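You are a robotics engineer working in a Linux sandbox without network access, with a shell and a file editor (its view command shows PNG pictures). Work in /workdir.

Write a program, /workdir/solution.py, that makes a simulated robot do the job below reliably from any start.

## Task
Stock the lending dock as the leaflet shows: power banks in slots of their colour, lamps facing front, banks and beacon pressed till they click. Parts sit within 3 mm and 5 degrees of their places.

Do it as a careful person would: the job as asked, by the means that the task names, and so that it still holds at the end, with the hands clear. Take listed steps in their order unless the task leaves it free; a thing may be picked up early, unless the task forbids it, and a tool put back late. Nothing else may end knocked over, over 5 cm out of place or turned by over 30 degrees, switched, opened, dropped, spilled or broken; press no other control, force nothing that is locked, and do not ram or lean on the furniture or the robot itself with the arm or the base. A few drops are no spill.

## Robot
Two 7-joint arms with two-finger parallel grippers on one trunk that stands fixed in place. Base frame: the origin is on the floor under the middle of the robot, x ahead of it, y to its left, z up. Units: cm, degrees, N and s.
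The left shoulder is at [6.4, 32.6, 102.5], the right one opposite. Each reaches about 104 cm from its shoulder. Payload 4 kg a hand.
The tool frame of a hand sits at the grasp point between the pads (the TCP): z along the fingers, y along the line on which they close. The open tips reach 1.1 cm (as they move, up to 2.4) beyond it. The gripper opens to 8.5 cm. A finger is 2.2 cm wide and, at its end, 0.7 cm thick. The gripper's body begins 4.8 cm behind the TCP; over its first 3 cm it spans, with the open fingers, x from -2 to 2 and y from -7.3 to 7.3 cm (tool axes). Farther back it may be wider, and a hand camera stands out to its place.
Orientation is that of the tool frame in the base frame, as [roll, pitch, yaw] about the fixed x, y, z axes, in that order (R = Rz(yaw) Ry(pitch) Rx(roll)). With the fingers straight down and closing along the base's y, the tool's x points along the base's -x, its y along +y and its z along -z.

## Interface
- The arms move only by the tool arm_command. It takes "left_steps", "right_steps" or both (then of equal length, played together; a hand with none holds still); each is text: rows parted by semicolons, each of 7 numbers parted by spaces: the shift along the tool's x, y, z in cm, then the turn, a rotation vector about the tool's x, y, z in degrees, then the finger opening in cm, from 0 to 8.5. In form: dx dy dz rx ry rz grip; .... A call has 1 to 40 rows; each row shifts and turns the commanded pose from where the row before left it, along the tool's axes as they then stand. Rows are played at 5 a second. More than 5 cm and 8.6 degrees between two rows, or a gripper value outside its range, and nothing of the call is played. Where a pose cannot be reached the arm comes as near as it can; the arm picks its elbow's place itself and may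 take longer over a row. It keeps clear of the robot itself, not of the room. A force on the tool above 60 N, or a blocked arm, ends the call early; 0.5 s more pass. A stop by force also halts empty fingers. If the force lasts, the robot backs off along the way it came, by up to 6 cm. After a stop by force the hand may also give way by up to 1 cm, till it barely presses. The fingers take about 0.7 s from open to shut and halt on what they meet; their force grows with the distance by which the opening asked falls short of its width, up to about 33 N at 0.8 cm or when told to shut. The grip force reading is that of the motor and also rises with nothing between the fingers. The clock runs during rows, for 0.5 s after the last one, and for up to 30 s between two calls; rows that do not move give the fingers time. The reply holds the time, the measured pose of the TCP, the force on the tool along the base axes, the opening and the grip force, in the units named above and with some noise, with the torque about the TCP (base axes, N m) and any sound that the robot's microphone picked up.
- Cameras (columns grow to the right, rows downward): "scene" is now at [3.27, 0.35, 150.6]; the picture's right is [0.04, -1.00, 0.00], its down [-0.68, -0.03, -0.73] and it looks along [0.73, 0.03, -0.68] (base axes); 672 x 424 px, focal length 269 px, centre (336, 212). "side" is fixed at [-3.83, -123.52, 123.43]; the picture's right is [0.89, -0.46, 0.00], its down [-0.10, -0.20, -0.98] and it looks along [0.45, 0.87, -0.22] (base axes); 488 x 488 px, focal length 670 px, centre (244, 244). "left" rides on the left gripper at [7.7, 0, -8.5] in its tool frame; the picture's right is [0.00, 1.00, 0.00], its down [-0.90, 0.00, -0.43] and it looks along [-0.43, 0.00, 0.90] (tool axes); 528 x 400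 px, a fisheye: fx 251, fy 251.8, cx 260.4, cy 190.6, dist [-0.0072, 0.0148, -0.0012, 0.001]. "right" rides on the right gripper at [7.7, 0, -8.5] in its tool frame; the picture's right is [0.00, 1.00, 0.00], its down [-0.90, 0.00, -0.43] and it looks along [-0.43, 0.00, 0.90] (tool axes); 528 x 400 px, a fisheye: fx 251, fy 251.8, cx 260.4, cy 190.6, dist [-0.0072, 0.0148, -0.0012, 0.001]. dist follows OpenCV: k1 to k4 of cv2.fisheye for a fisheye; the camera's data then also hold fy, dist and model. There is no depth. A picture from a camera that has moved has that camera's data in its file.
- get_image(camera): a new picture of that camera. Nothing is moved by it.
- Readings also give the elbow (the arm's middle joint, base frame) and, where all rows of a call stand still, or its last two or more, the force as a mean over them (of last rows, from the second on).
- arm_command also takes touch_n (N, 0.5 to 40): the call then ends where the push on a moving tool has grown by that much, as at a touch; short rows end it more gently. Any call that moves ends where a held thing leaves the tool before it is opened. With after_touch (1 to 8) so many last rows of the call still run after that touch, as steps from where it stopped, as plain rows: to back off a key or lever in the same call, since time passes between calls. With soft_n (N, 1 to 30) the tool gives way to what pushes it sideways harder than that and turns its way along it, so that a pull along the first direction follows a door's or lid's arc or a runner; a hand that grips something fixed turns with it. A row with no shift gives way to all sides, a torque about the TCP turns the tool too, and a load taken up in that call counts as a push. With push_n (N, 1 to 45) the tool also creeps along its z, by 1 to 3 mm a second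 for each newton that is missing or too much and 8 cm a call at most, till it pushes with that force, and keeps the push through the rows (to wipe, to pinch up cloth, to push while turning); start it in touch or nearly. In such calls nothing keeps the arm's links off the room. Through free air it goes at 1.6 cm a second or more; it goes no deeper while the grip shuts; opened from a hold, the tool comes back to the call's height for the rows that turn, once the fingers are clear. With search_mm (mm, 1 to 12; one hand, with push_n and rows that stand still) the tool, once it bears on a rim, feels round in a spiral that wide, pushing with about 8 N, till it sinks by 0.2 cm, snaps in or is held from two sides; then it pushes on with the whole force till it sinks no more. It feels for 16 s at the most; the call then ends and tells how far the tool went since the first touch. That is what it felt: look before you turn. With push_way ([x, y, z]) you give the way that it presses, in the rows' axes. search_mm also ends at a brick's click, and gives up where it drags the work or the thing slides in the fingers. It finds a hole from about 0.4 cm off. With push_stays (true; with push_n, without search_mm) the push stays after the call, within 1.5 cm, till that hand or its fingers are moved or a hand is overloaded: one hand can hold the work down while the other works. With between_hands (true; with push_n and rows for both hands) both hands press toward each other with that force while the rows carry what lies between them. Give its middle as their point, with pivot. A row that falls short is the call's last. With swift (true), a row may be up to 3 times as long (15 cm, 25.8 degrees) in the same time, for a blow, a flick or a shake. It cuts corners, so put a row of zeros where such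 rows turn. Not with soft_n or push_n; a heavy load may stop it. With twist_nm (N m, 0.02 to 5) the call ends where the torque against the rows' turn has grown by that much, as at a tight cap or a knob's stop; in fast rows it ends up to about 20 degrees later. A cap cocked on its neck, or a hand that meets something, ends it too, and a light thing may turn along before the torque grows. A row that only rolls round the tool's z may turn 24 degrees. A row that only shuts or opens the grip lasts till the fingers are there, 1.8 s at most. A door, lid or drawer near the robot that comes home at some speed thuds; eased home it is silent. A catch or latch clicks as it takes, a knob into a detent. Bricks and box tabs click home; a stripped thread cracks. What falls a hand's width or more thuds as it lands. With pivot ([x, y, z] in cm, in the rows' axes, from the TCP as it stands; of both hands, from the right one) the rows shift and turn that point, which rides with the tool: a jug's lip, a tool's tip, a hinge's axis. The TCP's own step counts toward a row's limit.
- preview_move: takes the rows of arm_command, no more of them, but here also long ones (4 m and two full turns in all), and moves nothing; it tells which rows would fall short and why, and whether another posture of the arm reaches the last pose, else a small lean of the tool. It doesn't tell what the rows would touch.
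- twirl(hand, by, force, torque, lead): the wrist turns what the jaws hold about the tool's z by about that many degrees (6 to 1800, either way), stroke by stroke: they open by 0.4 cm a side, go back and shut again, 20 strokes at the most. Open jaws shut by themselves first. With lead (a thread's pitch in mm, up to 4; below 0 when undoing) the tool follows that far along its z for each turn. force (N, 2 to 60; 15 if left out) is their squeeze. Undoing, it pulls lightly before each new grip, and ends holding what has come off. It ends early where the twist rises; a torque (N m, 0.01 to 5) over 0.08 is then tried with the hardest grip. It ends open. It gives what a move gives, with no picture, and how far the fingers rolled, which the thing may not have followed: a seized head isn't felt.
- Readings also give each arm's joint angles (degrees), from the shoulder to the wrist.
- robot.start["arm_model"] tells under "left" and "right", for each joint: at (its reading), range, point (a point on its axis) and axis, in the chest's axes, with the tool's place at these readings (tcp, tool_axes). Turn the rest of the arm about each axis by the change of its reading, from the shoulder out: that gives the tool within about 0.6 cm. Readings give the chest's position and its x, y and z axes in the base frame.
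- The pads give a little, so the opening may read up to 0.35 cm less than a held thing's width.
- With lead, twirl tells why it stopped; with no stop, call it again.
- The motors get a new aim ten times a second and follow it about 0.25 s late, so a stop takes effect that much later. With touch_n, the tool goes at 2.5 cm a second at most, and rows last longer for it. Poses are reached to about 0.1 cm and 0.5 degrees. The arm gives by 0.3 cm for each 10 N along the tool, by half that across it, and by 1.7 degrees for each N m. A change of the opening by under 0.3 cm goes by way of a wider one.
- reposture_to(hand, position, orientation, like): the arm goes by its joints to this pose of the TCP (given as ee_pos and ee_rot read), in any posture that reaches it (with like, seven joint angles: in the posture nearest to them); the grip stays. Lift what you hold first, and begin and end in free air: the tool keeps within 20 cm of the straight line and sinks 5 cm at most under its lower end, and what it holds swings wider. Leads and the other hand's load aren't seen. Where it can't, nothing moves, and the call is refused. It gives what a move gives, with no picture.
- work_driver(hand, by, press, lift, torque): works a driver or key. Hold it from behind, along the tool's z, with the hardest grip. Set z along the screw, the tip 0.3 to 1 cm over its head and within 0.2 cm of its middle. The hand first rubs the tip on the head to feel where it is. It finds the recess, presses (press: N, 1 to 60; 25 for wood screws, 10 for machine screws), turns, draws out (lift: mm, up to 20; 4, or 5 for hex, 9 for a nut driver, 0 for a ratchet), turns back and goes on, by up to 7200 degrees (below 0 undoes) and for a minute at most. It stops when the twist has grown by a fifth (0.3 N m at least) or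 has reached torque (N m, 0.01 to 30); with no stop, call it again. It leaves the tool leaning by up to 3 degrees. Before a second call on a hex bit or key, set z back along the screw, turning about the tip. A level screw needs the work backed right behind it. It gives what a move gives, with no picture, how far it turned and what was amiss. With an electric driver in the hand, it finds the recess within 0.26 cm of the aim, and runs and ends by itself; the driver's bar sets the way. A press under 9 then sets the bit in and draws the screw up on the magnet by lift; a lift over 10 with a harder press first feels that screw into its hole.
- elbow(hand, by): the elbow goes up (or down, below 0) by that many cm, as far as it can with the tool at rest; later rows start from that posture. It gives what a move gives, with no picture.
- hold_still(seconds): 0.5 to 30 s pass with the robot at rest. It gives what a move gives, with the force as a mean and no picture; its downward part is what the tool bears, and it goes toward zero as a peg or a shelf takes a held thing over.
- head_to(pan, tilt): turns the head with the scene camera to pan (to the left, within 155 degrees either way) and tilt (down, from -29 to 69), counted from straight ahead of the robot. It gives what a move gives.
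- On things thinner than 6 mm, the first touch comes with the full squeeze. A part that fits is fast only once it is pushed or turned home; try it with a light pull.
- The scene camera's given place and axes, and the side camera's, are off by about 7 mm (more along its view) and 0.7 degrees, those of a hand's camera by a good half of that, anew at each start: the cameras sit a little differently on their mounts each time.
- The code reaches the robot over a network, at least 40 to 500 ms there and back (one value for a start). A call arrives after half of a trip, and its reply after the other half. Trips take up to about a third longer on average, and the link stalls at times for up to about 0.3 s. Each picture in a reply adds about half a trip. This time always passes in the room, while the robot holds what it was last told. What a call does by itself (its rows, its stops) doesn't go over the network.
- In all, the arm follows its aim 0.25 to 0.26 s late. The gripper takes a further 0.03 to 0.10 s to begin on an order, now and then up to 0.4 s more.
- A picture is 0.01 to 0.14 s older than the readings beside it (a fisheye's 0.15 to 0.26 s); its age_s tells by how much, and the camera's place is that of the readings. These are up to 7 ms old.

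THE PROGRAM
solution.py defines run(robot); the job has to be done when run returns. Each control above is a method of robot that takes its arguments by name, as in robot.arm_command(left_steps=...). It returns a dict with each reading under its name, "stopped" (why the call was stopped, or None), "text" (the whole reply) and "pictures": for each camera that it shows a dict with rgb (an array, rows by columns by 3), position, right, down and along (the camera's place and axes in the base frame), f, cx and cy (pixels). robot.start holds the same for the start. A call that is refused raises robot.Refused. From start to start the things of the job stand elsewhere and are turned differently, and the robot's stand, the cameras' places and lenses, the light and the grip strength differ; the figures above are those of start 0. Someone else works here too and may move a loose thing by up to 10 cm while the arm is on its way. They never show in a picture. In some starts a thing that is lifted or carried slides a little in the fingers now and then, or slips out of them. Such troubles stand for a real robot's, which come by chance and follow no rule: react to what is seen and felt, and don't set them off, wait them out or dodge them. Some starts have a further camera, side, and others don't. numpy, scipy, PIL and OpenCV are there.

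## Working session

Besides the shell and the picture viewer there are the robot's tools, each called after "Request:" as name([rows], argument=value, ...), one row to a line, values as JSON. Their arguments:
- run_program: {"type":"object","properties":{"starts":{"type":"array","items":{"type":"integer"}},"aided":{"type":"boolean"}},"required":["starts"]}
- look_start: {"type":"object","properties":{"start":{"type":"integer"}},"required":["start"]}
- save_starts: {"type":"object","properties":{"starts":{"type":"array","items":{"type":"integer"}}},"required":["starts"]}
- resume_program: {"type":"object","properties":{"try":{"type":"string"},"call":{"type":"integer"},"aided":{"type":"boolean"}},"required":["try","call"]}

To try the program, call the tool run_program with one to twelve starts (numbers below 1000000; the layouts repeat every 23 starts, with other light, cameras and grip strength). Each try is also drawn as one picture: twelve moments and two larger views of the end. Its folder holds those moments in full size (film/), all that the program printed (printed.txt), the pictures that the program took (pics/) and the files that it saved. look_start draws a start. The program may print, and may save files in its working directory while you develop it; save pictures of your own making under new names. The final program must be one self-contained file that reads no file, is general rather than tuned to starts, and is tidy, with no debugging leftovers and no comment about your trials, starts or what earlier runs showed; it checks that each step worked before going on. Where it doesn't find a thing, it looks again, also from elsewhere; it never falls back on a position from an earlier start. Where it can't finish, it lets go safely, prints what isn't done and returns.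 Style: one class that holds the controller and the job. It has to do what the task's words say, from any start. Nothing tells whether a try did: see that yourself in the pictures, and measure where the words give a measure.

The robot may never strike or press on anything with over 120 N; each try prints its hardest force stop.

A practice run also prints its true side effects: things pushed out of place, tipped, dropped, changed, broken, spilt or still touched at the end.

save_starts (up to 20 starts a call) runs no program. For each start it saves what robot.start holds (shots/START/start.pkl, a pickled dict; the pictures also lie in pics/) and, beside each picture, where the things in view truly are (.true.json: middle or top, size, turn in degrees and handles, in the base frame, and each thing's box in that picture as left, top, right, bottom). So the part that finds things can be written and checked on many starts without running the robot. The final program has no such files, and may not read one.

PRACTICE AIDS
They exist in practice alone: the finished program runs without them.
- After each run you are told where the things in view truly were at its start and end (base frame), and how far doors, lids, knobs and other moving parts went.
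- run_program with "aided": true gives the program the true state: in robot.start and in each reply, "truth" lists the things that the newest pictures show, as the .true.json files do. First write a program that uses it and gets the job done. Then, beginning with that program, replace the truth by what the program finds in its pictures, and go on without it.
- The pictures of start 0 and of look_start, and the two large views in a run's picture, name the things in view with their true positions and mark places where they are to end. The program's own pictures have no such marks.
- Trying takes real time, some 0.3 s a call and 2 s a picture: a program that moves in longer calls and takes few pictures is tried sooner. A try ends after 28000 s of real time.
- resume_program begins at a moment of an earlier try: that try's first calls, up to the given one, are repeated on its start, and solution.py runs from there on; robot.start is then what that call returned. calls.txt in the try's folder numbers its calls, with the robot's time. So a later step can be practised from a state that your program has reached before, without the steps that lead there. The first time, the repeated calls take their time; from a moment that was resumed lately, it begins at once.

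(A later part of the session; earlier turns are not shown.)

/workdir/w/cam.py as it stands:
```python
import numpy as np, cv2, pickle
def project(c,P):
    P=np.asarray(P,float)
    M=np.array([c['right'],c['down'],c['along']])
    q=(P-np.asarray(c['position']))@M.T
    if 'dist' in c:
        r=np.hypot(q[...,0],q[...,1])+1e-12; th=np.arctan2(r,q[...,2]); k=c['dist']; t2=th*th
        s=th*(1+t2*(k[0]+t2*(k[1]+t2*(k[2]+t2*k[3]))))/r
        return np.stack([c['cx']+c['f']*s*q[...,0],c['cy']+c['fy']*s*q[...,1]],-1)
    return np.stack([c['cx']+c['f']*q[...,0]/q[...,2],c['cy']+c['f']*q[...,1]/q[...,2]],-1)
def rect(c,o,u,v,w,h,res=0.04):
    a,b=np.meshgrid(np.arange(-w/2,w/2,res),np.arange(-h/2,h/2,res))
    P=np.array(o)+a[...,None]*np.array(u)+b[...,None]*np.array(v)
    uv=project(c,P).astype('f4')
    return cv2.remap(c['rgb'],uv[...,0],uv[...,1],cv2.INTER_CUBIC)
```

Request:
run_program(starts=[0,1,2,4,5,6], aided=true)

```text
start 0: the program crashed; ended at 172 s after 88 calls; force stops 0; side effects: dock bank1 is still touched; picture: runs/007_start0/film.png
truly, at the start (base frame, cm): dock sign middle [72.3, 32.5, 80.3], turned -97.0 degrees; red power bank middle [72.2, -20.8, 80.2], turned -83.0 degrees; teal power bank middle [66.5, 33.2, 80.2], turned -97.0 degrees; yellow power bank middle [55.1, 34.6, 80.2], turned 83.0 degrees; yellow power bank middle [77.8, -20.1, 80.2], turned -83.0 degrees; red power bank middle [60.8, 33.9, 80.2], turned -97.0 degrees; teal power bank middle [66.5, -21.5, 80.2], turned 97.0 degrees; ready beacon middle [60.6, -22.2, 78.5], turned -83.0 degrees; returns rack middle [63.6, 33.6, 75.6], turned -97.0 degrees
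truly, at the end (base frame, cm): dock sign middle [72.3, 32.5, 80.3], turned -97.0 degrees; red power bank middle [65.7, 5.0, 80.8], turned -90.0 degrees; teal power bank middle [61.1, 9.1, 92.5], turned -91.0 degrees; yellow power bank middle [65.7, 13.0, 80.8], turned -90.0 degrees; yellow power bank middle [60.3, -3.0, 80.8], turned -90.0 degrees; red power bank middle [60.8, 33.9, 80.2], turned -97.0 degrees; teal power bank middle [65.7, -3.0, 80.8], turned -90.0 degrees; ready beacon middle [60.6, -22.2, 78.5], turned -83.0 degrees; lending dock middle [65.5, 5.0, 77.5], turned -90.0 degrees; returns rack middle [63.6, 33.6, 75.6], turned -97.0 degrees; returns rack middle [69.3, -21.1, 75.6], turned -83.0 degrees; leaflet middle [96.6, 17.7, 87.3], turned -105.0 degrees
83. -0.]
   settle 4 [-0.03 -0.    0.07]
    above [65.7, 13.0, 86.8] -90.0 0 exp [65.75 13.   86.73] 6.01 [168.5, -63.4, 102.2, 70.4, 69.4, 82.6, 123.9] [ 13.  60. 150.]
   ! 113.9 left ['heard: snap'] [65.79, 12.99, 85.14] [-0.6, 1.3, 7.7] 6.01
   off [ 0.07 -0.01  0.62] 0.2 [168.0, -67.8, 104.6, 74.7, 73.2, 77.5, 120.6]
   pressed snap [-0.6, 1.3, 7.7] [0.01 0.03 0.02]
   open [1.0, -0.6, -0.5] 6.72
   end [([65.7, 13.0, 80.8], -90.0, 0)] [65.7 13.  80.8]
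117.7 yellow power bank right 18 tool z [ 0.26  0.   -0.97] cam [ 0.97 -0.    0.26]
   settle 0 [ 0.04  0.07 -0.1 ]
    lifted [77.7, -20.0, 92.5] -83.0 0 exp [ 77.71 -20.04  92.53] 5.99 [9.6, 52.8, -2.7, 39.4, 3.0, 73.0, -4.6] [ 4. 73.  8.]
   settle 0 [-0.02  0.02  0.08]
    above [60.3, -3.0, 86.7] -90.0 0 exp [60.31 -3.02 86.72] 5.99 [33.9, 39.8, 2.3, 76.4, 7.7, 51.5, -36.3] [15. 54. 46.]
   ! 149.6 right ['heard: snap'] [60.29, -3.01, 85.16] [-0.7, -0.7, 8.3] 5.99
   off [ 0.04 -0.01  0.64] 0.2 [34.4, 43.8, 3.1, 80.6, 8.2, 43.1, -37.8]
   pressed snap [-0.7, -0.7, 8.3] [ 0.04 -0.01  0.04]
   open [0.5, 0.0, -0.7] 6.71
   end [([60.3, -3.0, 80.8], -90.0, 0)] [60.3 -3.  80.8]
153.4 teal power bank left 0 tool z [ 0.  0. -1.] cam [ 1. -0.  0.]
   settle 0 [0.   0.06 0.09]
    lifted [66.4, 33.1, 92.6] -97.0 0 exp [66.46 33.19 92.64] 6.0 [158.1, -51.3, 128.8, 56.1, 37.5, 86.5, -11.5] [ 8. 81.  1.]
   ! 172.2 left ['left hand out of reach, approached as far as the arm can: row 12 (row '] [61.2, 9.12, 96.7] [0.4, -0.3, -0.8] 6.0
None [175.3, -66.1, 89.2, 58.4, 69.7, 102.1, -55.1]
Traceback (most recent call last):
  File "solution.py", line 222, in run
    Job(robot).run()
    ~~~~~~~~~~~~~~^^
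  File "solution.py", line 198, in run
    self.move(hand, shifted(seat, UP * (high - seat[2, 3])) @ G, step=3)
    ~~~~~~~~~^^^^^^^^^^^^^^^^^^^^^^^^^^^^^^^^^^^^^^^^^^^^^^^^^^^^^^^^^^^
  File "solution.py", line 99, in move
    ok = self.play(hand, poses + [goal] * rest, **options)
  File "solution.py", line 91, in play
    if 'out of reach' in self.now['text']: print(self.now['stopped'], self.now[hand + '_joint angles']); raise RuntimeError('reach')
                                                                                                         ^^^^^^^^^^^^^^^^^^^^^^^^^^^
RuntimeError: reach

start 1: the program ran to its end; ended at 315 s after 167 calls; force stops 0; side effects: none; picture: runs/007_start1/film.png
truly, at the start (base frame, cm): dock sign middle [64.6, 16.1, 80.3], turned -108.0 degrees; red power bank middle [57.7, -36.4, 80.2], turned -96.0 degrees; teal power bank middle [59.0, 17.9, 80.2], turned -108.0 degrees; yellow power bank middle [48.1, 21.4, 80.2], turned 72.0 degrees; yellow power bank middle [63.3, -37.0, 80.2], turned -96.0 degrees; red power bank middle [53.5, 19.7, 80.2], turned -108.0 degrees; teal power bank middle [52.0, -35.8, 80.2], turned 84.0 degrees; ready beacon middle [46.1, -35.2, 78.5], turned -96.0 degrees; returns rack middle [54.8, -36.1, 75.6], turned -96.0 degrees; lending dock middle [60.5, -10.0, 77.5], turned -90.0 degrees; returns rack middle [56.2, 18.8, 75.6], turned -108.0 degrees
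truly, at the end (base frame, cm): dock sign middle [66.5, -7.9, 84.2], turned -90.0 degrees; red power bank middle [57.9, -36.3, 80.2], turned -96.0 degrees; teal power bank middle [55.3, -10.0, 80.8], turned -90.0 degrees; yellow power bank middle [60.7, -2.0, 80.8], turned -90.0 degrees; yellow power bank middle [55.3, -18.0, 80.8], turned -90.0 degrees; red power bank middle [55.3, -2.0, 80.8], turned -90.0 degrees; teal power bank middle [60.7, -18.0, 80.8], turned -90.0 degrees; ready beacon middle [66.3, -19.5, 82.3], turned -90.0 degrees; returns rack middle [54.8, -36.1, 75.6], turned -96.0 degrees; returns rack middle [56.2, 18.8, 75.6], turned -108.0 degrees; lending dock middle [60.5, -10.0, 77.5], turned -90.0 degrees
0, 0)] [55.3 -2.  80.8]
229.5 ready beacon right 1 tool z [ 0.  0. -1.] cam [ 1. -0.  0.]
   off [ 0.29 -0.1  -0.29] 0.6 [-3.1, 13.8, 5.7, 96.1, -1.8, 70.4, 9.7]
   settle 1 [ 0.01  0.01 -0.04]
   off [-0.37 -0.27  0.06] 0.3 [-8.2, 21.3, -5.7, 106.4, 2.3, 52.9, -4.7]
    lifted [45.7, -35.5, 89.9] -96.0 0 exp [ 45.72 -35.47  89.96] 2.5 [-8.2, 21.3, -5.7, 106.4, 2.3, 52.9, -4.7] [29. 54. 16.]
   settle 3 [-0.03  0.03 -0.12]
    above [66.3, -19.5, 84.2] -90.0 0 exp [ 66.34 -19.53  84.22] 2.5 [10.1, 51.4, -5.4, 61.3, 4.6, 67.4, -15.4] [10. 68. 20.]
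   ! 262.6 right ['heard: snap'] [66.28, -19.5, 83.98] [-2.6, -2.7, 9.9] 2.5
   off [-0.16 -0.15  0.64] 0.1 [10.1, 52.5, -5.3, 62.7, 4.7, 64.9, -15.5]
   pressed snap [-2.6, -2.7, 9.9] [0.01 0.   0.04]
   open [0.3, -0.3, 0.6] 3.34
   end [([66.3, -19.5, 82.3], -90.0, 0)] [ 66.3 -19.5  82.3]
266.6 dock sign left 31 tool z [ 0.   -0.42 -0.91] cam [-0.   -0.91  0.42]
   off [ 0.01 -0.26 -0.46] 0.5 [-5.8, 53.7, -25.6, 53.6, -4.8, 79.4, 98.5]
   off [ 0.01 -0.23 -0.43] 0.5 [-6.5, 58.7, -25.3, 59.7, -3.8, 69.2, 101.4]
   off [ 0.04 -0.25 -0.43] 0.8 [-6.6, 58.5, -25.3, 59.5, -3.8, 69.6, 101.4]
   off [ 0.08 -0.21 -0.38] 0.8 [-6.3, 58.2, -25.1, 59.4, -3.5, 69.8, 101.1]
   off [-0.03 -0.29 -0.37] 0.7 [-6.5, 57.7, -25.2, 60.6, -3.5, 68.7, 101.2]
   off [ 0.01 -0.27 -0.35] 0.8 [-6.5, 57.9, -25.2, 60.2, -3.5, 69.0, 101.3]
   settle 4 [-0.01  0.   -0.03]
   off [ 0.1  -0.2  -0.34] 0.5 [-6.7, 55.7, -25.7, 58.2, -4.0, 72.9, 100.1]
   off [ 0.25 -0.24 -0.52] 0.7 [-5.1, 52.9, -26.1, 48.6, -4.5, 85.0, 96.7]
    lifted [64.9, 15.9, 91.7] -108.0 1 exp [64.8  15.87 91.68] 0.58 [-5.1, 52.9, -26.1, 48.6, -4.5, 85.0, 96.7] [  7.  86. 101.]
   off [-0.02 -0.27 -0.37] 0.8 [18.4, 60.2, -20.5, 41.5, -5.2, 68.3, 64.4]
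   off [-0.12 -0.28 -0.31] 0.6 [18.5, 59.6, -20.3, 42.3, -5.0, 67.8, 64.3]
   off [-0.04 -0.3  -0.33] 0.7 [18.5, 59.9, -20.4, 41.8, -5.0, 68.1, 64.3]
   off [-0.1  -0.3  -0.37] 0.7 [18.5, 59.8, -20.4, 42.1, -5.0, 68.0, 64.3]
   settle 5 [0.04 0.01 0.04]
    above [66.5, -8.0, 86.4] -90.0 0 exp [66.46 -8.   86.36] 0.58 [18.5, 59.8, -20.4, 42.1, -5.0, 68.0, 64.3] [ 5. 68. 67.]
   off [-0.05 -0.3  -0.33] 0.7 [18.3, 60.2, -20.4, 43.1, -5.0, 66.6, 64.7]
   off [-0.04 -0.28  0.8 ] 0.7 [18.1, 60.9, -20.5, 44.0, -4.9, 65.1, 65.1]
   pressed  [-4.1, 2.1, 13.6] [0.02 0.01 0.2 ]
   open [0.4, -0.6, 0.0] 1.29
   end [([66.5, -7.9, 84.2], -90.0, 0)] [66.5 -8.  84. ]
   off [-0.02 -0.2  -0.41] 0.8 [19.2, 58.4, -20.3, 35.8, -4.8, 75.2, 62.5]

start 2: the program ran to its end; ended at 393 s after 186 calls; force stops 0; side effects: none; picture: runs/007_start2/film.png
truly, at the start (base frame, cm): dock sign middle [77.1, 35.6, 80.3], turned -66.0 degrees; red power bank middle [65.2, -20.3, 80.2], turned -86.0 degrees; teal power bank middle [71.7, 33.2, 80.2], turned -66.0 degrees; yellow power bank middle [61.3, 28.6, 80.2], turned 114.0 degrees; yellow power bank middle [70.8, -19.9, 80.2], turned -86.0 degrees; red power bank middle [66.5, 30.9, 80.2], turned -66.0 degrees; teal power bank middle [59.5, -20.6, 80.2], turned 94.0 degrees; ready beacon middle [53.5, -21.0, 78.5], turned -86.0 degrees; returns rack middle [62.3, -20.4, 75.6], turned -86.0 degrees; lending dock middle [70.5, 5.0, 77.5], turned -90.0 degrees
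truly, at the end (base frame, cm): dock sign middle [72.0, 6.8, 86.0], turned -90.0 degrees; red power bank middle [65.2, 4.9, 80.8], turned -90.0 degrees; teal power bank middle [60.3, 4.8, 79.4], turned -90.0 degrees; yellow power bank middle [65.2, 12.9, 80.8], turned -90.0 degrees; yellow power bank middle [60.1, -2.9, 79.4], turned -90.0 degrees; red power bank middle [60.4, 13.0, 79.4], turned -90.0 degrees; teal power bank middle [65.3, -3.1, 80.8], turned -90.0 degrees; ready beacon middle [70.9, -4.7, 82.3], turned -90.0 degrees; returns rack middle [62.3, -20.4, 75.6], turned -86.0 degrees; returns rack middle [69.0, 32.0, 75.6], turned -66.0 degrees
 80.8]
254.1 red power bank left 1 tool z [ 0.  0. -1.] cam [ 1. -0.  0.]
   settle 1 [-0.05  0.02  0.04]
    lifted [66.5, 30.9, 92.3] -66.0 0 exp [66.46 30.86 92.34] 6.0 [-8.9, 47.2, -26.8, 54.0, 19.4, 82.6, -36.5] [  8.  81. -32.]
   settle 5 [0.01 0.07 0.04]
    above [60.3, 12.9, 86.7] -90.0 0 exp [60.3  12.94 86.76] 6.0 [4.7, 47.0, -32.6, 67.7, 24.5, 71.8, -35.9] [ 12.  69. -27.]
   pressed  [0.6, 0.5, -1.5] [ 0.03  0.03 -0.67]
   open [0.3, -1.0, -0.4] 6.71
   end [([60.4, 13.0, 79.4], -90.0, 0)] [60.3 13.  80.8]
289.8 ready beacon right 19 tool z [ 0.17  0.   -0.98] cam [ 0.98 -0.    0.17]
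   settle 0 [ 0.03  0.05 -0.19]
    lifted [53.6, -21.2, 90.0] -87.0 0 exp [ 53.56 -21.13  90.02] 2.39 [14.5, 25.5, -0.9, 99.9, 3.6, 44.9, -14.0] [26. 47. 28.]
   settle 5 [-0.02  0.07 -0.06]
    above [71.3, -4.6, 84.2] -91.0 0 exp [71.33 -4.57 84.16] 2.39 [26.1, 58.4, 2.1, 46.4, 3.1, 66.1, -26.6] [ 6. 67. 33.]
   ! 323.1 right ['stopped in row 4 (right hand): the force on the tool changed by as muc'] [71.27, -4.52, 85.54] [-0.4, 0.1, 0.7] 2.39
   SEARCH
   ! 329.7 right ['the right tool went since the first touch: [-0.42, -0.15, -1.38]', 'stopped in row 2 (right hand): it sank and bears again, or is held fro'] [70.88, -4.66, 84.11] [-0.7, 0.1, -0.1] 2.39
   pressed  [-0.7, 0.1, -0.1] [-0.4  -0.12  0.  ]
   open [0.2, 0.1, -0.1] 3.35
   end [([70.9, -4.7, 82.3], -90.0, 0)] [71.3 -4.5 82.3]
333.0 dock sign left 28 tool z [ 0.   -0.42 -0.91] cam [-0.   -0.91  0.42]
   settle 1 [-0.04 -0.03 -0.06]
   off [ 0.04  0.38 -0.16] 0.2 [-22.6, 64.7, -51.2, 29.0, 22.3, 85.4, 65.9]
    lifted [77.2, 36.0, 92.1] -66.0 0 exp [77.15 35.97 92.04] 0.6 [-22.6, 64.7, -51.2, 29.0, 22.3, 85.4, 65.9] [ 3. 85. 76.]
   settle 5 [-0.   -0.04  0.01]
   SLID above [71.5, 7.0, 86.1] -90.0 1 exp [71.52  7.06 86.39] 0.6 [-2.3, 65.7, -51.6, 40.8, 23.7, 75.4, 64.7] [ 5. 74. 79.]
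   ! 367.2 left ['stopped in row 3 (left hand): the force on the tool changed by as much'] [71.47, 6.98, 90.73] [0.2, -0.2, 0.6] 0.6
   SEARCH
   ! 384.6 left ['the left tool went since the first touch: [0.47, -0.27, -0.09]'] [71.99, 6.76, 90.68] [-0.4, 2.2, 7.4] 0.6
   pressed  [-0.4, 2.2, 7.4] [ 0.47 -0.23  2.34]
   open [0.2, -0.7, 0.0] 1.28
   off [-0.18 -0.16 -0.51] 0.4 [-0.5, 65.4, -50.2, 36.4, 21.8, 78.8, 65.6]
   end [([72.0, 6.8, 86.0], -90.0, 0)] [71.5  7.  84. ]
   off [-0.18 -0.05 -0.48] 0.5 [0.9, 64.3, -50.1, 31.8, 21.3, 83.6, 65.7]
   off [ 0.   -0.11 -0.66] 0.4 [-30.9, 16.2, -30.2, 96.1, 8.2, 70.1, -1.2]

start 4: the program ran to its end; ended at 305 s after 172 calls; force stops 0; side effects: none; picture: runs/007_start4/film.png
truly, at the start (base frame, cm): dock sign middle [65.4, 36.2, 80.3], turned -112.0 degrees; red power bank middle [62.7, -15.2, 80.2], turned -89.0 degrees; teal power bank middle [59.9, 38.4, 80.2], turned -112.0 degrees; yellow power bank middle [49.4, 42.7, 80.2], turned 68.0 degrees; yellow power bank middle [68.3, -15.1, 80.2], turned -89.0 degrees; red power bank middle [54.7, 40.6, 80.2], turned -112.0 degrees; teal power bank middle [57.0, -15.3, 80.2], turned 91.0 degrees; ready beacon middle [51.0, -15.3, 78.5], turned -89.0 degrees; returns rack middle [57.3, 39.5, 75.6], turned -112.0 degrees; lending dock middle [55.5, 10.0, 77.5], turned -90.0 degrees; returns rack middle [59.8, -15.2, 75.6], turned -89.0 degrees
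truly, at the end (base frame, cm): dock sign middle [61.5, 12.0, 84.2], turned -90.0 degrees; red power bank middle [55.7, 10.0, 80.8], turned -90.0 degrees; teal power bank middle [50.3, 10.0, 80.8], turned -90.0 degrees; yellow power bank middle [55.7, 18.0, 80.8], turned -90.0 degrees; yellow power bank middle [50.3, 2.0, 80.8], turned -90.0 degrees; red power bank middle [50.3, 18.0, 80.8], turned -90.0 degrees; teal power bank middle [55.7, 2.0, 80.8], turned -90.0 degrees; ready beacon middle [61.3, 0.5, 82.3], turned -90.0 degrees; returns rack middle [57.3, 39.5, 75.6], turned -112.0 degrees; returns rack middle [59.8, -15.2, 75.6], turned -89.0 degrees; lending dock middle [55.5, 10.0, 77.5], turned -90.0 degrees
8.4, 92.7] -112.0 0 exp [59.91 38.41 92.71] 5.99 [-2.8, 34.6, 5.5, 72.4, -3.2, 73.0, 30.4] [14. 74. 19.]
   settle 5 [ 0.07 -0.02 -0.05]
    above [50.2, 10.0, 86.9] -90.0 0 exp [50.23 10.02 86.85] 5.99 [32.6, 32.4, 8.0, 88.1, -4.6, 59.7, -23.0] [ 20.  60. -37.]
   ! 188.8 left ['heard: snap'] [50.22, 9.99, 85.11] [-3.2, 1.6, 10.1] 5.99
   off [-0.09 -0.    0.63] 0.2 [32.1, 37.2, 7.3, 92.2, -5.3, 50.8, -22.4]
   pressed snap [-3.2, 1.6, 10.1] [-0.02 -0.01  0.03]
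   open [0.2, -0.2, 0.7] 6.73
   end [([50.3, 10.0, 80.8], -90.0, 0)] [50.3 10.  80.8]
192.7 red power bank left 2 tool z [ 0.  0. -1.] cam [ 1. -0.  0.]
   settle 1 [ 0.01  0.01 -0.03]
    lifted [54.7, 40.6, 92.7] -112.0 0 exp [54.66 40.59 92.66] 6.01 [-6.3, 28.3, 4.2, 83.6, -2.0, 68.1, 32.8] [18. 69. 21.]
   settle 3 [-0.02  0.03  0.  ]
    above [50.3, 18.0, 86.8] -90.0 0 exp [50.32 17.97 86.8 ] 6.01 [22.9, 29.1, 6.3, 94.3, -3.3, 56.8, -15.5] [ 23.  58. -30.]
   ! 219.2 left ['heard: snap'] [50.32, 17.98, 85.08] [-3.5, 2.0, 12.0] 6.01
   off [-0.12 -0.03  0.65] 0.1 [22.4, 34.2, 5.6, 98.5, -4.0, 47.6, -15.0]
   pressed snap [-3.5, 2.0, 12.0] [ 0.01 -0.01  0.05]
   open [0.2, 0.1, 0.7] 6.72
   end [([50.3, 18.0, 80.8], -90.0, 0)] [50.3 18.  80.8]
223.2 ready beacon right 5 tool z [ 0.  0. -1.] cam [-1.  0.  0.]
   settle 0 [-0.05  0.02 -0.07]
    lifted [51.0, -15.3, 90.0] -89.0 0 exp [ 51.02 -15.32  90.05] 2.38 [10.4, 32.0, -17.0, 89.3, 10.3, 60.5, 151.3] [  21.   61. -150.]
   settle 3 [-0.   -0.04 -0.03]
    above [61.3, 0.5, 84.1] -90.0 0 exp [61.3   0.54 84.13] 2.38 [25.9, 56.8, -13.9, 50.7, 12.1, 73.9, 143.2] [   7.   74. -144.]
   ! 255.4 right ['heard: snap'] [61.39, 0.5, 84.11] [-3.4, -2.8, 8.4] 2.38
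   off [-0.01 -0.04  0.63] 0.2 [25.7, 57.9, -14.0, 51.9, 12.3, 71.7, 143.1]
   pressed snap [-3.4, -2.8, 8.4] [0.02 0.03 0.03]
   open [-0.6, 0.2, -0.4] 3.37
   end [([61.3, 0.5, 82.3], -90.0, 0)] [61.3  0.5 82.3]
259.0 dock sign left 1 tool z [ 0.  0. -1.] cam [-0. -1.  0.]
   settle 4 [ 0.    0.01 -0.01]
    lifted [65.2, 36.2, 92.1] -112.0 0 exp [65.2  36.19 92.12] 0.61 [-9.6, 43.3, -14.1, 58.7, 9.8, 78.9, 109.2] [  9.  79. 108.]
   settle 5 [-0.02 -0.01  0.01]
    above [61.5, 12.0, 86.4] -90.0 0 exp [61.5  12.02 86.39] 0.61 [16.6, 45.5, -8.7, 64.4, 6.7, 70.7, 65.1] [11. 71. 62.]
   off [-0.06 -0.03  0.8 ] 0.2 [16.5, 46.8, -8.7, 66.0, 6.9, 67.7, 64.9]
   pressed  [-3.7, 1.0, 12.7] [ 0.11 -0.05  0.2 ]
   open [0.1, -0.7, -1.5] 1.25
   end [([61.5, 12.0, 84.2], -90.0, 0)] [61.5 12.  84. ]

start 5: the program ran to its end; ended at 279 s after 148 calls; force stops 0; side effects: none; picture: runs/007_start5/film.png
truly, at the start (base frame, cm): dock sign middle [63.2, 22.5, 80.3], turned -67.0 degrees; red power bank middle [60.8, -33.0, 80.2], turned -98.0 degrees; teal power bank middle [57.7, 20.2, 80.2], turned -67.0 degrees; yellow power bank middle [47.2, 15.8, 80.2], turned 113.0 degrees; yellow power bank middle [66.3, -33.8, 80.2], turned -98.0 degrees; red power bank middle [52.5, 18.0, 80.2], turned -67.0 degrees; teal power bank middle [55.1, -32.1, 80.2], turned 82.0 degrees; ready beacon middle [49.2, -31.3, 78.5], turned -98.0 degrees; returns rack middle [55.1, 19.1, 75.6], turned -67.0 degrees; returns rack middle [57.9, -32.5, 75.6], turned -98.0 degrees; lending dock middle [60.5, -10.0, 77.5], turned -90.0 degrees
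truly, at the end (base frame, cm): dock sign middle [66.5, -8.0, 84.2], turned -90.0 degrees; red power bank middle [60.7, -10.0, 80.8], turned -90.0 degrees; teal power bank middle [55.3, -10.0, 80.8], turned -90.0 degrees; yellow power bank middle [60.7, -2.0, 80.8], turned -90.0 degrees; yellow power bank middle [55.3, -18.0, 80.8], turned -90.0 degrees; red power bank middle [55.3, -2.0, 80.8], turned -90.0 degrees; teal power bank middle [60.7, -18.0, 80.8], turned -90.0 degrees; ready beacon middle [66.3, -19.5, 82.3], turned -90.0 degrees; returns rack middle [57.9, -32.5, 75.6], turned -98.0 degrees; returns rack middle [55.1, 19.1, 75.6], turned -67.0 degrees; lending dock middle [60.5, -10.0, 77.5], turned -90.0 degrees
20.23 92.61] 6.0 [-7.9, 39.8, -41.2, 73.6, 25.8, 75.9, 124.2] [ 15.  73. 135.]
   settle 1 [ 0.01 -0.03 -0.07]
    above [55.3, -9.9, 86.9] -90.0 0 exp [55.31 -9.96 86.87] 6.0 [29.3, 59.1, -38.9, 43.7, 33.2, 84.8, 125.1] [  5.  81. 135.]
   ! 178.8 left ['heard: snap'] [55.25, -10.0, 84.95] [-2.6, -1.0, 9.8] 6.0
   off [-0.06 -0.03  0.63] 0.1 [27.8, 62.6, -40.0, 49.1, 35.8, 77.7, 122.6]
   pressed snap [-2.6, -1.0, 9.8] [-0.03 -0.06  0.03]
   open [0.7, 0.5, 0.1] 6.72
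   end [([55.3, -10.0, 80.8], -90.0, 0)] [ 55.3 -10.   80.8]
182.9 red power bank left 5 tool z [ 0.  0. -1.] cam [-1.  0.  0.]
   settle 0 [0.02 0.01 0.18]
    lifted [52.5, 18.0, 92.5] -67.0 0 exp [52.53 18.03 92.54] 6.01 [-7.5, 34.6, -42.4, 83.3, 23.7, 71.4, 119.5] [ 19.  68. 130.]
   settle 1 [ 0.02 -0.01 -0.07]
    above [55.3, -2.0, 86.9] -90.0 0 exp [55.28 -1.97 86.87] 6.01 [17.9, 53.2, -42.8, 60.0, 33.9, 78.2, 125.1] [ 10.  73. 139.]
   ! 206.3 left ['heard: snap'] [55.25, -2.01, 84.85] [-0.7, 3.0, 10.4] 6.01
   off [0.04 0.05 0.63] 0.1 [17.6, 56.6, -41.2, 64.9, 35.7, 70.5, 123.1]
   pressed snap [-0.7, 3.0, 10.4] [-0.02 -0.02  0.03]
   open [0.9, -0.5, 0.4] 6.72
   end [([55.3, -2.0, 80.8], -90.0, 0)] [55.3 -2.  80.8]
210.2 ready beacon right 1 tool z [ 0.  0. -1.] cam [ 1. -0.  0.]
   settle 0 [ 0.05 -0.08  0.  ]
    lifted [49.1, -31.2, 90.0] -98.0 0 exp [ 49.09 -31.27  89.96] 2.51 [-18.1, 27.7, -29.2, 100.2, 15.9, 56.1, -25.1] [26. 56. 23.]
   settle 1 [ 0.03 -0.01  0.01]
    above [66.3, -19.4, 84.1] -91.0 0 exp [ 66.27 -19.49  84.09] 2.51 [0.9, 54.0, -27.0, 61.3, 23.0, 69.3, -26.1] [10. 67. 20.]
   ! 239.7 right ['heard: snap'] [66.25, -19.51, 83.91] [-3.2, -1.7, 9.7] 2.51
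   off [-0.08  0.05  0.61] 0.5 [0.9, 55.0, -26.5, 62.7, 23.3, 66.8, -26.3]
   pressed snap [-3.2, -1.7, 9.7] [ 0.02 -0.05  0.01]
   open [0.7, -0.4, -0.4] 3.28
   end [([66.3, -19.5, 82.3], -90.0, 0)] [ 66.3 -19.5  82.3]
243.2 dock sign left 30 tool z [ 0.   -0.42 -0.91] cam [-0.   -0.91  0.42]
   settle 1 [-0.01 -0.03  0.04]
    lifted [63.2, 22.4, 92.1] -67.0 0 exp [63.16 22.39 92.05] 0.59 [-17.4, 37.0, -27.3, 79.8, -7.7, 55.2, 67.3] [17. 56. 71.]
   settle 2 [ 0.01  0.02 -0.11]
    above [66.5, -8.1, 86.5] -90.0 0 exp [66.51 -8.01 86.51] 0.59 [16.8, 60.3, -26.2, 42.2, 1.1, 67.6, 61.4] [ 5. 68. 67.]
   off [-0.01  0.01  0.79] 0.4 [16.3, 61.2, -26.3, 45.1, 1.1, 63.9, 62.2]
   pressed  [-1.7, 0.2, 9.8] [-0.03 -0.04  0.19]
   open [-0.3, -0.4, -0.3] 1.28
   end [([66.5, -8.0, 84.2], -90.0, 0)] [66.5 -8.  84. ]

start 6: the program ran to its end; ended at 340 s after 187 calls; force stops 0; side effects: none; picture: runs/007_start6/film.png
truly, at the start (base frame, cm): dock sign middle [67.9, 21.1, 80.3], turned -64.0 degrees; red power bank middle [63.6, -34.1, 80.2], turned -68.0 degrees; teal power bank middle [62.6, 18.5, 80.2], turned -64.0 degrees; yellow power bank middle [52.4, 13.5, 80.2], turned 116.0 degrees; yellow power bank middle [68.8, -32.0, 80.2], turned -68.0 degrees; red power bank middle [57.5, 16.0, 80.2], turned -64.0 degrees; teal power bank middle [58.3, -36.2, 80.2], turned 112.0 degrees; ready beacon middle [52.8, -38.4, 78.5], turned -68.0 degrees; returns rack middle [60.0, 17.2, 75.6], turned -64.0 degrees; returns rack middle [60.9, -35.2, 75.6], turned -68.0 degrees; lending dock middle [70.5, -10.0, 77.5], turned -90.0 degrees
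truly, at the end (base frame, cm): dock sign middle [71.7, 7.2, 83.0], turned -90.0 degrees; red power bank middle [73.2, 12.4, 74.8], turned 109.0 degrees; teal power bank middle [60.3, 5.0, 79.4], turned -90.0 degrees; yellow power bank middle [71.0, 9.7, 76.5], turned -130.0 degrees; yellow power bank middle [60.4, -2.9, 79.4], turned -90.0 degrees; red power bank middle [60.2, 12.9, 82.6], turned -90.0 degrees; teal power bank middle [65.3, 0.7, 84.0], turned 1.0 degrees; ready beacon middle [71.0, -4.5, 82.3], turned -90.0 degrees; returns rack middle [60.9, -35.2, 75.6], turned -68.0 degrees; returns rack middle [60.0, 17.2, 75.6], turned -64.0 degrees
far: 3'] [71.11, -4.47, 83.76] [-0.4, -0.6, -0.5] 3.3
   open [-0.4, -0.6, -0.5] 3.3
   ! 301.1 right ['stops so far: 3'] [71.16, -4.49, 93.02] [0.6, -1.0, 0.7] 3.3
   end [([71.0, -4.5, 82.3], -90.0, 0)] [71.3 -4.5 82.3]
301.1 dock sign left 31 tool z [ 0.   -0.42 -0.91] cam [-0.   -0.91  0.42]
   ! 302.9 right ['stops so far: 3'] [71.14, -4.57, 95.85] [-0.1, 0.9, 0.3] 3.3
   ! 307.2 right ['stops so far: 3'] [45.13, -38.0, 101.85] [-0.1, -0.3, 0.4] 3.3
   ! 310.6 left ['stops so far: 3'] [67.98, 21.21, 92.9] [0.5, 0.2, -0.1] 4.04
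   ! 314.7 left ['stops so far: 3'] [68.01, 21.27, 84.52] [0.0, 0.6, -1.4] 4.04
   ! 315.5 left ['stops so far: 3'] [67.94, 21.06, 84.62] [-0.1, -0.6, 0.5] 4.04
   settle 1 [-0.04  0.04 -0.02]
   ! 316.7 left ['stops so far: 3'] [67.97, 21.14, 84.66] [0.3, -0.3, -0.3] 0.61
   ! 318.0 left ['stops so far: 3'] [67.89, 21.11, 88.13] [0.2, -0.1, -0.9] 0.61
   ! 319.6 left ['stops so far: 3'] [67.94, 21.22, 96.54] [-0.1, 0.2, -0.7] 0.61
    lifted [67.9, 21.3, 92.2] -64.0 0 exp [67.87 21.19 92.18] 0.61 [-7.9, 40.2, -15.2, 70.1, -13.9, 59.0, 67.3] [13. 59. 66.]
   ! 321.9 left ['stops so far: 3'] [71.59, 7.13, 96.45] [-0.8, 0.2, -1.4] 0.61
   ! 324.8 left ['stops so far: 3'] [71.66, 7.14, 90.69] [-0.4, -0.1, -0.1] 0.61
   ! 325.6 left ['stops so far: 3'] [71.63, 7.03, 90.74] [-0.4, 0.4, -1.0] 0.61
   ! 326.4 left ['stops so far: 3'] [71.64, 7.05, 90.76] [0.0, -1.1, -1.1] 0.61
   ! 327.2 left ['stops so far: 3'] [71.58, 7.07, 90.77] [0.1, 0.2, -1.3] 0.61
   ! 328.0 left ['stops so far: 3'] [71.56, 6.92, 90.72] [-0.7, -0.8, -0.5] 0.61
   ! 328.8 left ['stops so far: 3'] [71.56, 6.96, 90.74] [-0.1, -0.6, 0.1] 0.61
   settle 5 [0.02 0.05 0.02]
   SLID above [71.6, 7.1, 86.4] -90.0 0 exp [71.48  6.97 86.38] 0.61 [5.8, 59.6, -17.5, 41.5, -9.2, 73.9, 77.8] [ 5. 74. 79.]
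   ! 330.3 left ['stops so far: 3'] [71.54, 6.98, 89.8] [-0.3, 0.8, -1.1] 0.61
   ! 332.3 left ['stops so far: 3'] [71.63, 7.04, 88.29] [-2.2, 1.9, 7.2] 0.61
   off [0.17 0.16 0.53] 0.6 [4.9, 60.6, -18.2, 44.6, -9.5, 69.8, 79.7]
   pressed  [-2.2, 1.9, 7.2] [ 0.05  0.03 -0.07]
   ! 333.7 left ['stops so far: 3'] [71.62, 7.07, 88.28] [0.0, 1.0, -0.1] 1.27
   open [0.0, 1.0, -0.1] 1.27
   ! 335.1 left ['stops so far: 3'] [71.61, 6.96, 92.91] [-0.6, -0.5, 0.2] 1.27
   end [([71.7, 7.2, 83.0], -90.0, 15)] [71.5  7.  84. ]
   ! 336.0 left ['stops so far: 3'] [71.58, 6.96, 95.92] [0.8, 0.1, -0.3] 1.27
   ! 340.0 left ['stops so far: 3'] [45.04, 38.1, 102.04] [-0.2, 0.1, -0.6] 1.27
```

```bash
cd /workdir; for d in runs/00[7-9]* runs/01[0-2]*; do echo == $d; grep -E 'SLID|LOST|MOVED|SEARCH|reach|not seen|Error|left the' $d/printed.txt | cut -c1-170 | head -12; grep -c 'pressed snap' $d/printed.txt; done
```

```text
== runs/007_start0
   ! 172.2 left ['left hand out of reach, approached as far as the arm can: row 12 (row '] [61.2, 9.12, 96.7] [0.4, -0.3, -0.8] 6.0
    if 'out of reach' in self.now['text']: print(self.now['stopped'], self.now[hand + '_joint angles']); raise RuntimeError('reach')
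RuntimeError: reach
4
== runs/007_start1
   SLID above [60.7, -17.9, 86.1] -90.0 0 exp [ 60.68 -17.97  86.82] 5.97 [-10.9, 46.0, -52.1, 82.6, 45.1, 63.0, 131.1] [  18.   53. -150.]
   ! 72.0 right ['stopped in row 4 (right hand): the held thing left the tool; the comma'] [57.61, -36.32, 87.98] [0.3, -0.4, 2.1] 0.0
   ! 73.2 right ['stopped in row 3 (right hand): the held thing left the tool; the comma'] [57.75, -36.3, 88.95] [-0.4, 0.6, 1.3] 0.0
   SLID lifted [57.9, -36.3, 80.2] -96.0 0 exp [ 57.82 -36.31  84.81] 0.0 [-9.0, 36.8, -8.6, 85.0, 6.0, 58.3, -7.1] [19. 59. 13.]
   LOST
   SLID above [55.3, -18.1, 85.7] -90.0 0 exp [ 55.28 -18.03  86.7 ] 5.98 [10.2, 35.8, -10.7, 83.3, 6.8, 62.0, -22.1] [18. 63. 26.]
6
== runs/007_start2
   SLID lifted [59.6, -20.7, 92.1] 94.0 0 exp [ 59.57 -20.63  92.84] 5.99 [3.4, 41.3, -18.6, 62.3, 10.8, 82.8, -15.8] [11. 83. 15.]
   SLID above [65.7, -3.0, 86.4] -90.0 0 exp [65.73 -2.99 87.08] 5.99 [13.1, 59.3, -46.7, 47.1, 42.8, 81.6, 134.2] [   6.   75. -147.]
   SEARCH
   SLID above [65.6, 5.0, 86.6] -90.0 0 exp [65.64  4.99 86.8 ] 6.0 [35.0, 53.0, -3.4, 49.7, 12.6, 66.0, -40.4] [ 7. 67. 44.]
   SEARCH
   SEARCH
   SLID above [60.2, -3.0, 86.2] -90.0 0 exp [60.31 -2.98 86.84] 5.99 [29.7, 45.3, -0.9, 63.6, 3.6, 66.8, -31.9] [11. 68. 38.]
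   SEARCH
   SLID above [71.5, 7.0, 86.1] -90.0 1 exp [71.52  7.06 86.39] 0.6 [-2.3, 65.7, -51.6, 40.8, 23.7, 75.4, 64.7] [ 5. 74. 79.]
   SEARCH
0
== runs/007_start4
7
== runs/007_start5
   SLID lifted [60.6, -32.9, 92.6] -98.0 0 exp [ 60.79 -32.92  92.62] 5.98 [-17.1, 40.1, -33.8, 69.4, 21.6, 76.8, -23.4] [13. 75. 17.]
7
== runs/007_start6
   SEARCH
   SLID above [65.8, 6.1, 92.2] -92.0 5 exp [66.15  6.44 89.93] 6.72 [31.0, 51.4, -15.2, 49.8, 22.8, 65.7, -46.0] [ 7. 65. 45.]
   SEARCH
   SEARCH
   SLID above [71.6, 7.1, 86.4] -90.0 0 exp [71.48  6.97 86.38] 0.61 [5.8, 59.6, -17.5, 41.5, -9.2, 73.9, 77.8] [ 5. 74. 79.]
0
== runs/01[0-2]*grep: runs/01[0-2]*/printed.txt: No such file or directory
grep: runs/01[0-2]*/printed.txt: No such file or directory
```

```bash
cd /workdir; grep -B3 -A8 'left the tool' runs/007_start1/printed.txt | cut -c1-200 | head -14; python3 -c "
import sys; sys.path.insert(0,'w')
from cam import *
ims=[]
for s in range(23):
    d=pickle.load(open(f'shots/{s}/start.pkl','rb'))
    im=rect(d['pictures']['scene'],[70,0,74],[0,-1,0],[-1,0,0],200,110,0.6)
    for y in (-50,50): im[:,int((100-y)/0.6)]=(255,0,255)
    cv2.putText(im,str(s),(4,14),0,0.5,(255,255,0),1)
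    ims.append(im)
ims.append(ims[0]*0)
cv2.imwrite('w/a.png',np.vstack([np.hstack(ims[i:i+4]) for i in range(0,24,4)])[:,:,::-1])
"
```

```text
   end [([60.7, -18.0, 80.8], -90.0, 0)] [ 60.7 -18.   80.8]
54.8 red power bank right 1 tool z [ 0.  0. -1.] cam [ 1. -0.  0.]
   settle 0 [0.07 0.01 0.08]
   ! 72.0 right ['stopped in row 4 (right hand): the held thing left the tool; the comma'] [57.61, -36.32, 87.98] [0.3, -0.4, 2.1] 0.0
   ! 73.2 right ['stopped in row 3 (right hand): the held thing left the tool; the comma'] [57.75, -36.3, 88.95] [-0.4, 0.6, 1.3] 0.0
   SLID lifted [57.9, -36.3, 80.2] -96.0 0 exp [ 57.82 -36.31  84.81] 0.0 [-9.0, 36.8, -8.6, 85.0, 6.0, 58.3, -7.1] [19. 59. 13.]
   LOST
73.2 yellow power bank left 3 tool z [ 0.  0. -1.] cam [-1.  0.  0.]
   off [-0.12  0.01 -0.39] 0.1 [-9.1, 32.7, -8.9, 79.1, 5.1, 68.5, -6.4]
   settle 1 [0.   0.05 0.03]
    lifted [47.9, 21.4, 92.6] 72.0 0 exp [47.95 21.37 92.67] 5.98 [15.4, 21.3, 0.1, 94.8, 0.0, 63.8, 2.7] [23. 65. -9.]
   settle 5 [ 0.    0.07 -0.03]
    above [60.7, -2.0, 86.8] -90.0 0 exp [60.71 -2.04 86.83] 5.98 [22.2, 57.4, -32.7, 45.0, 27.5, 83.3, 135.2] [  6.  81. 143.]
```

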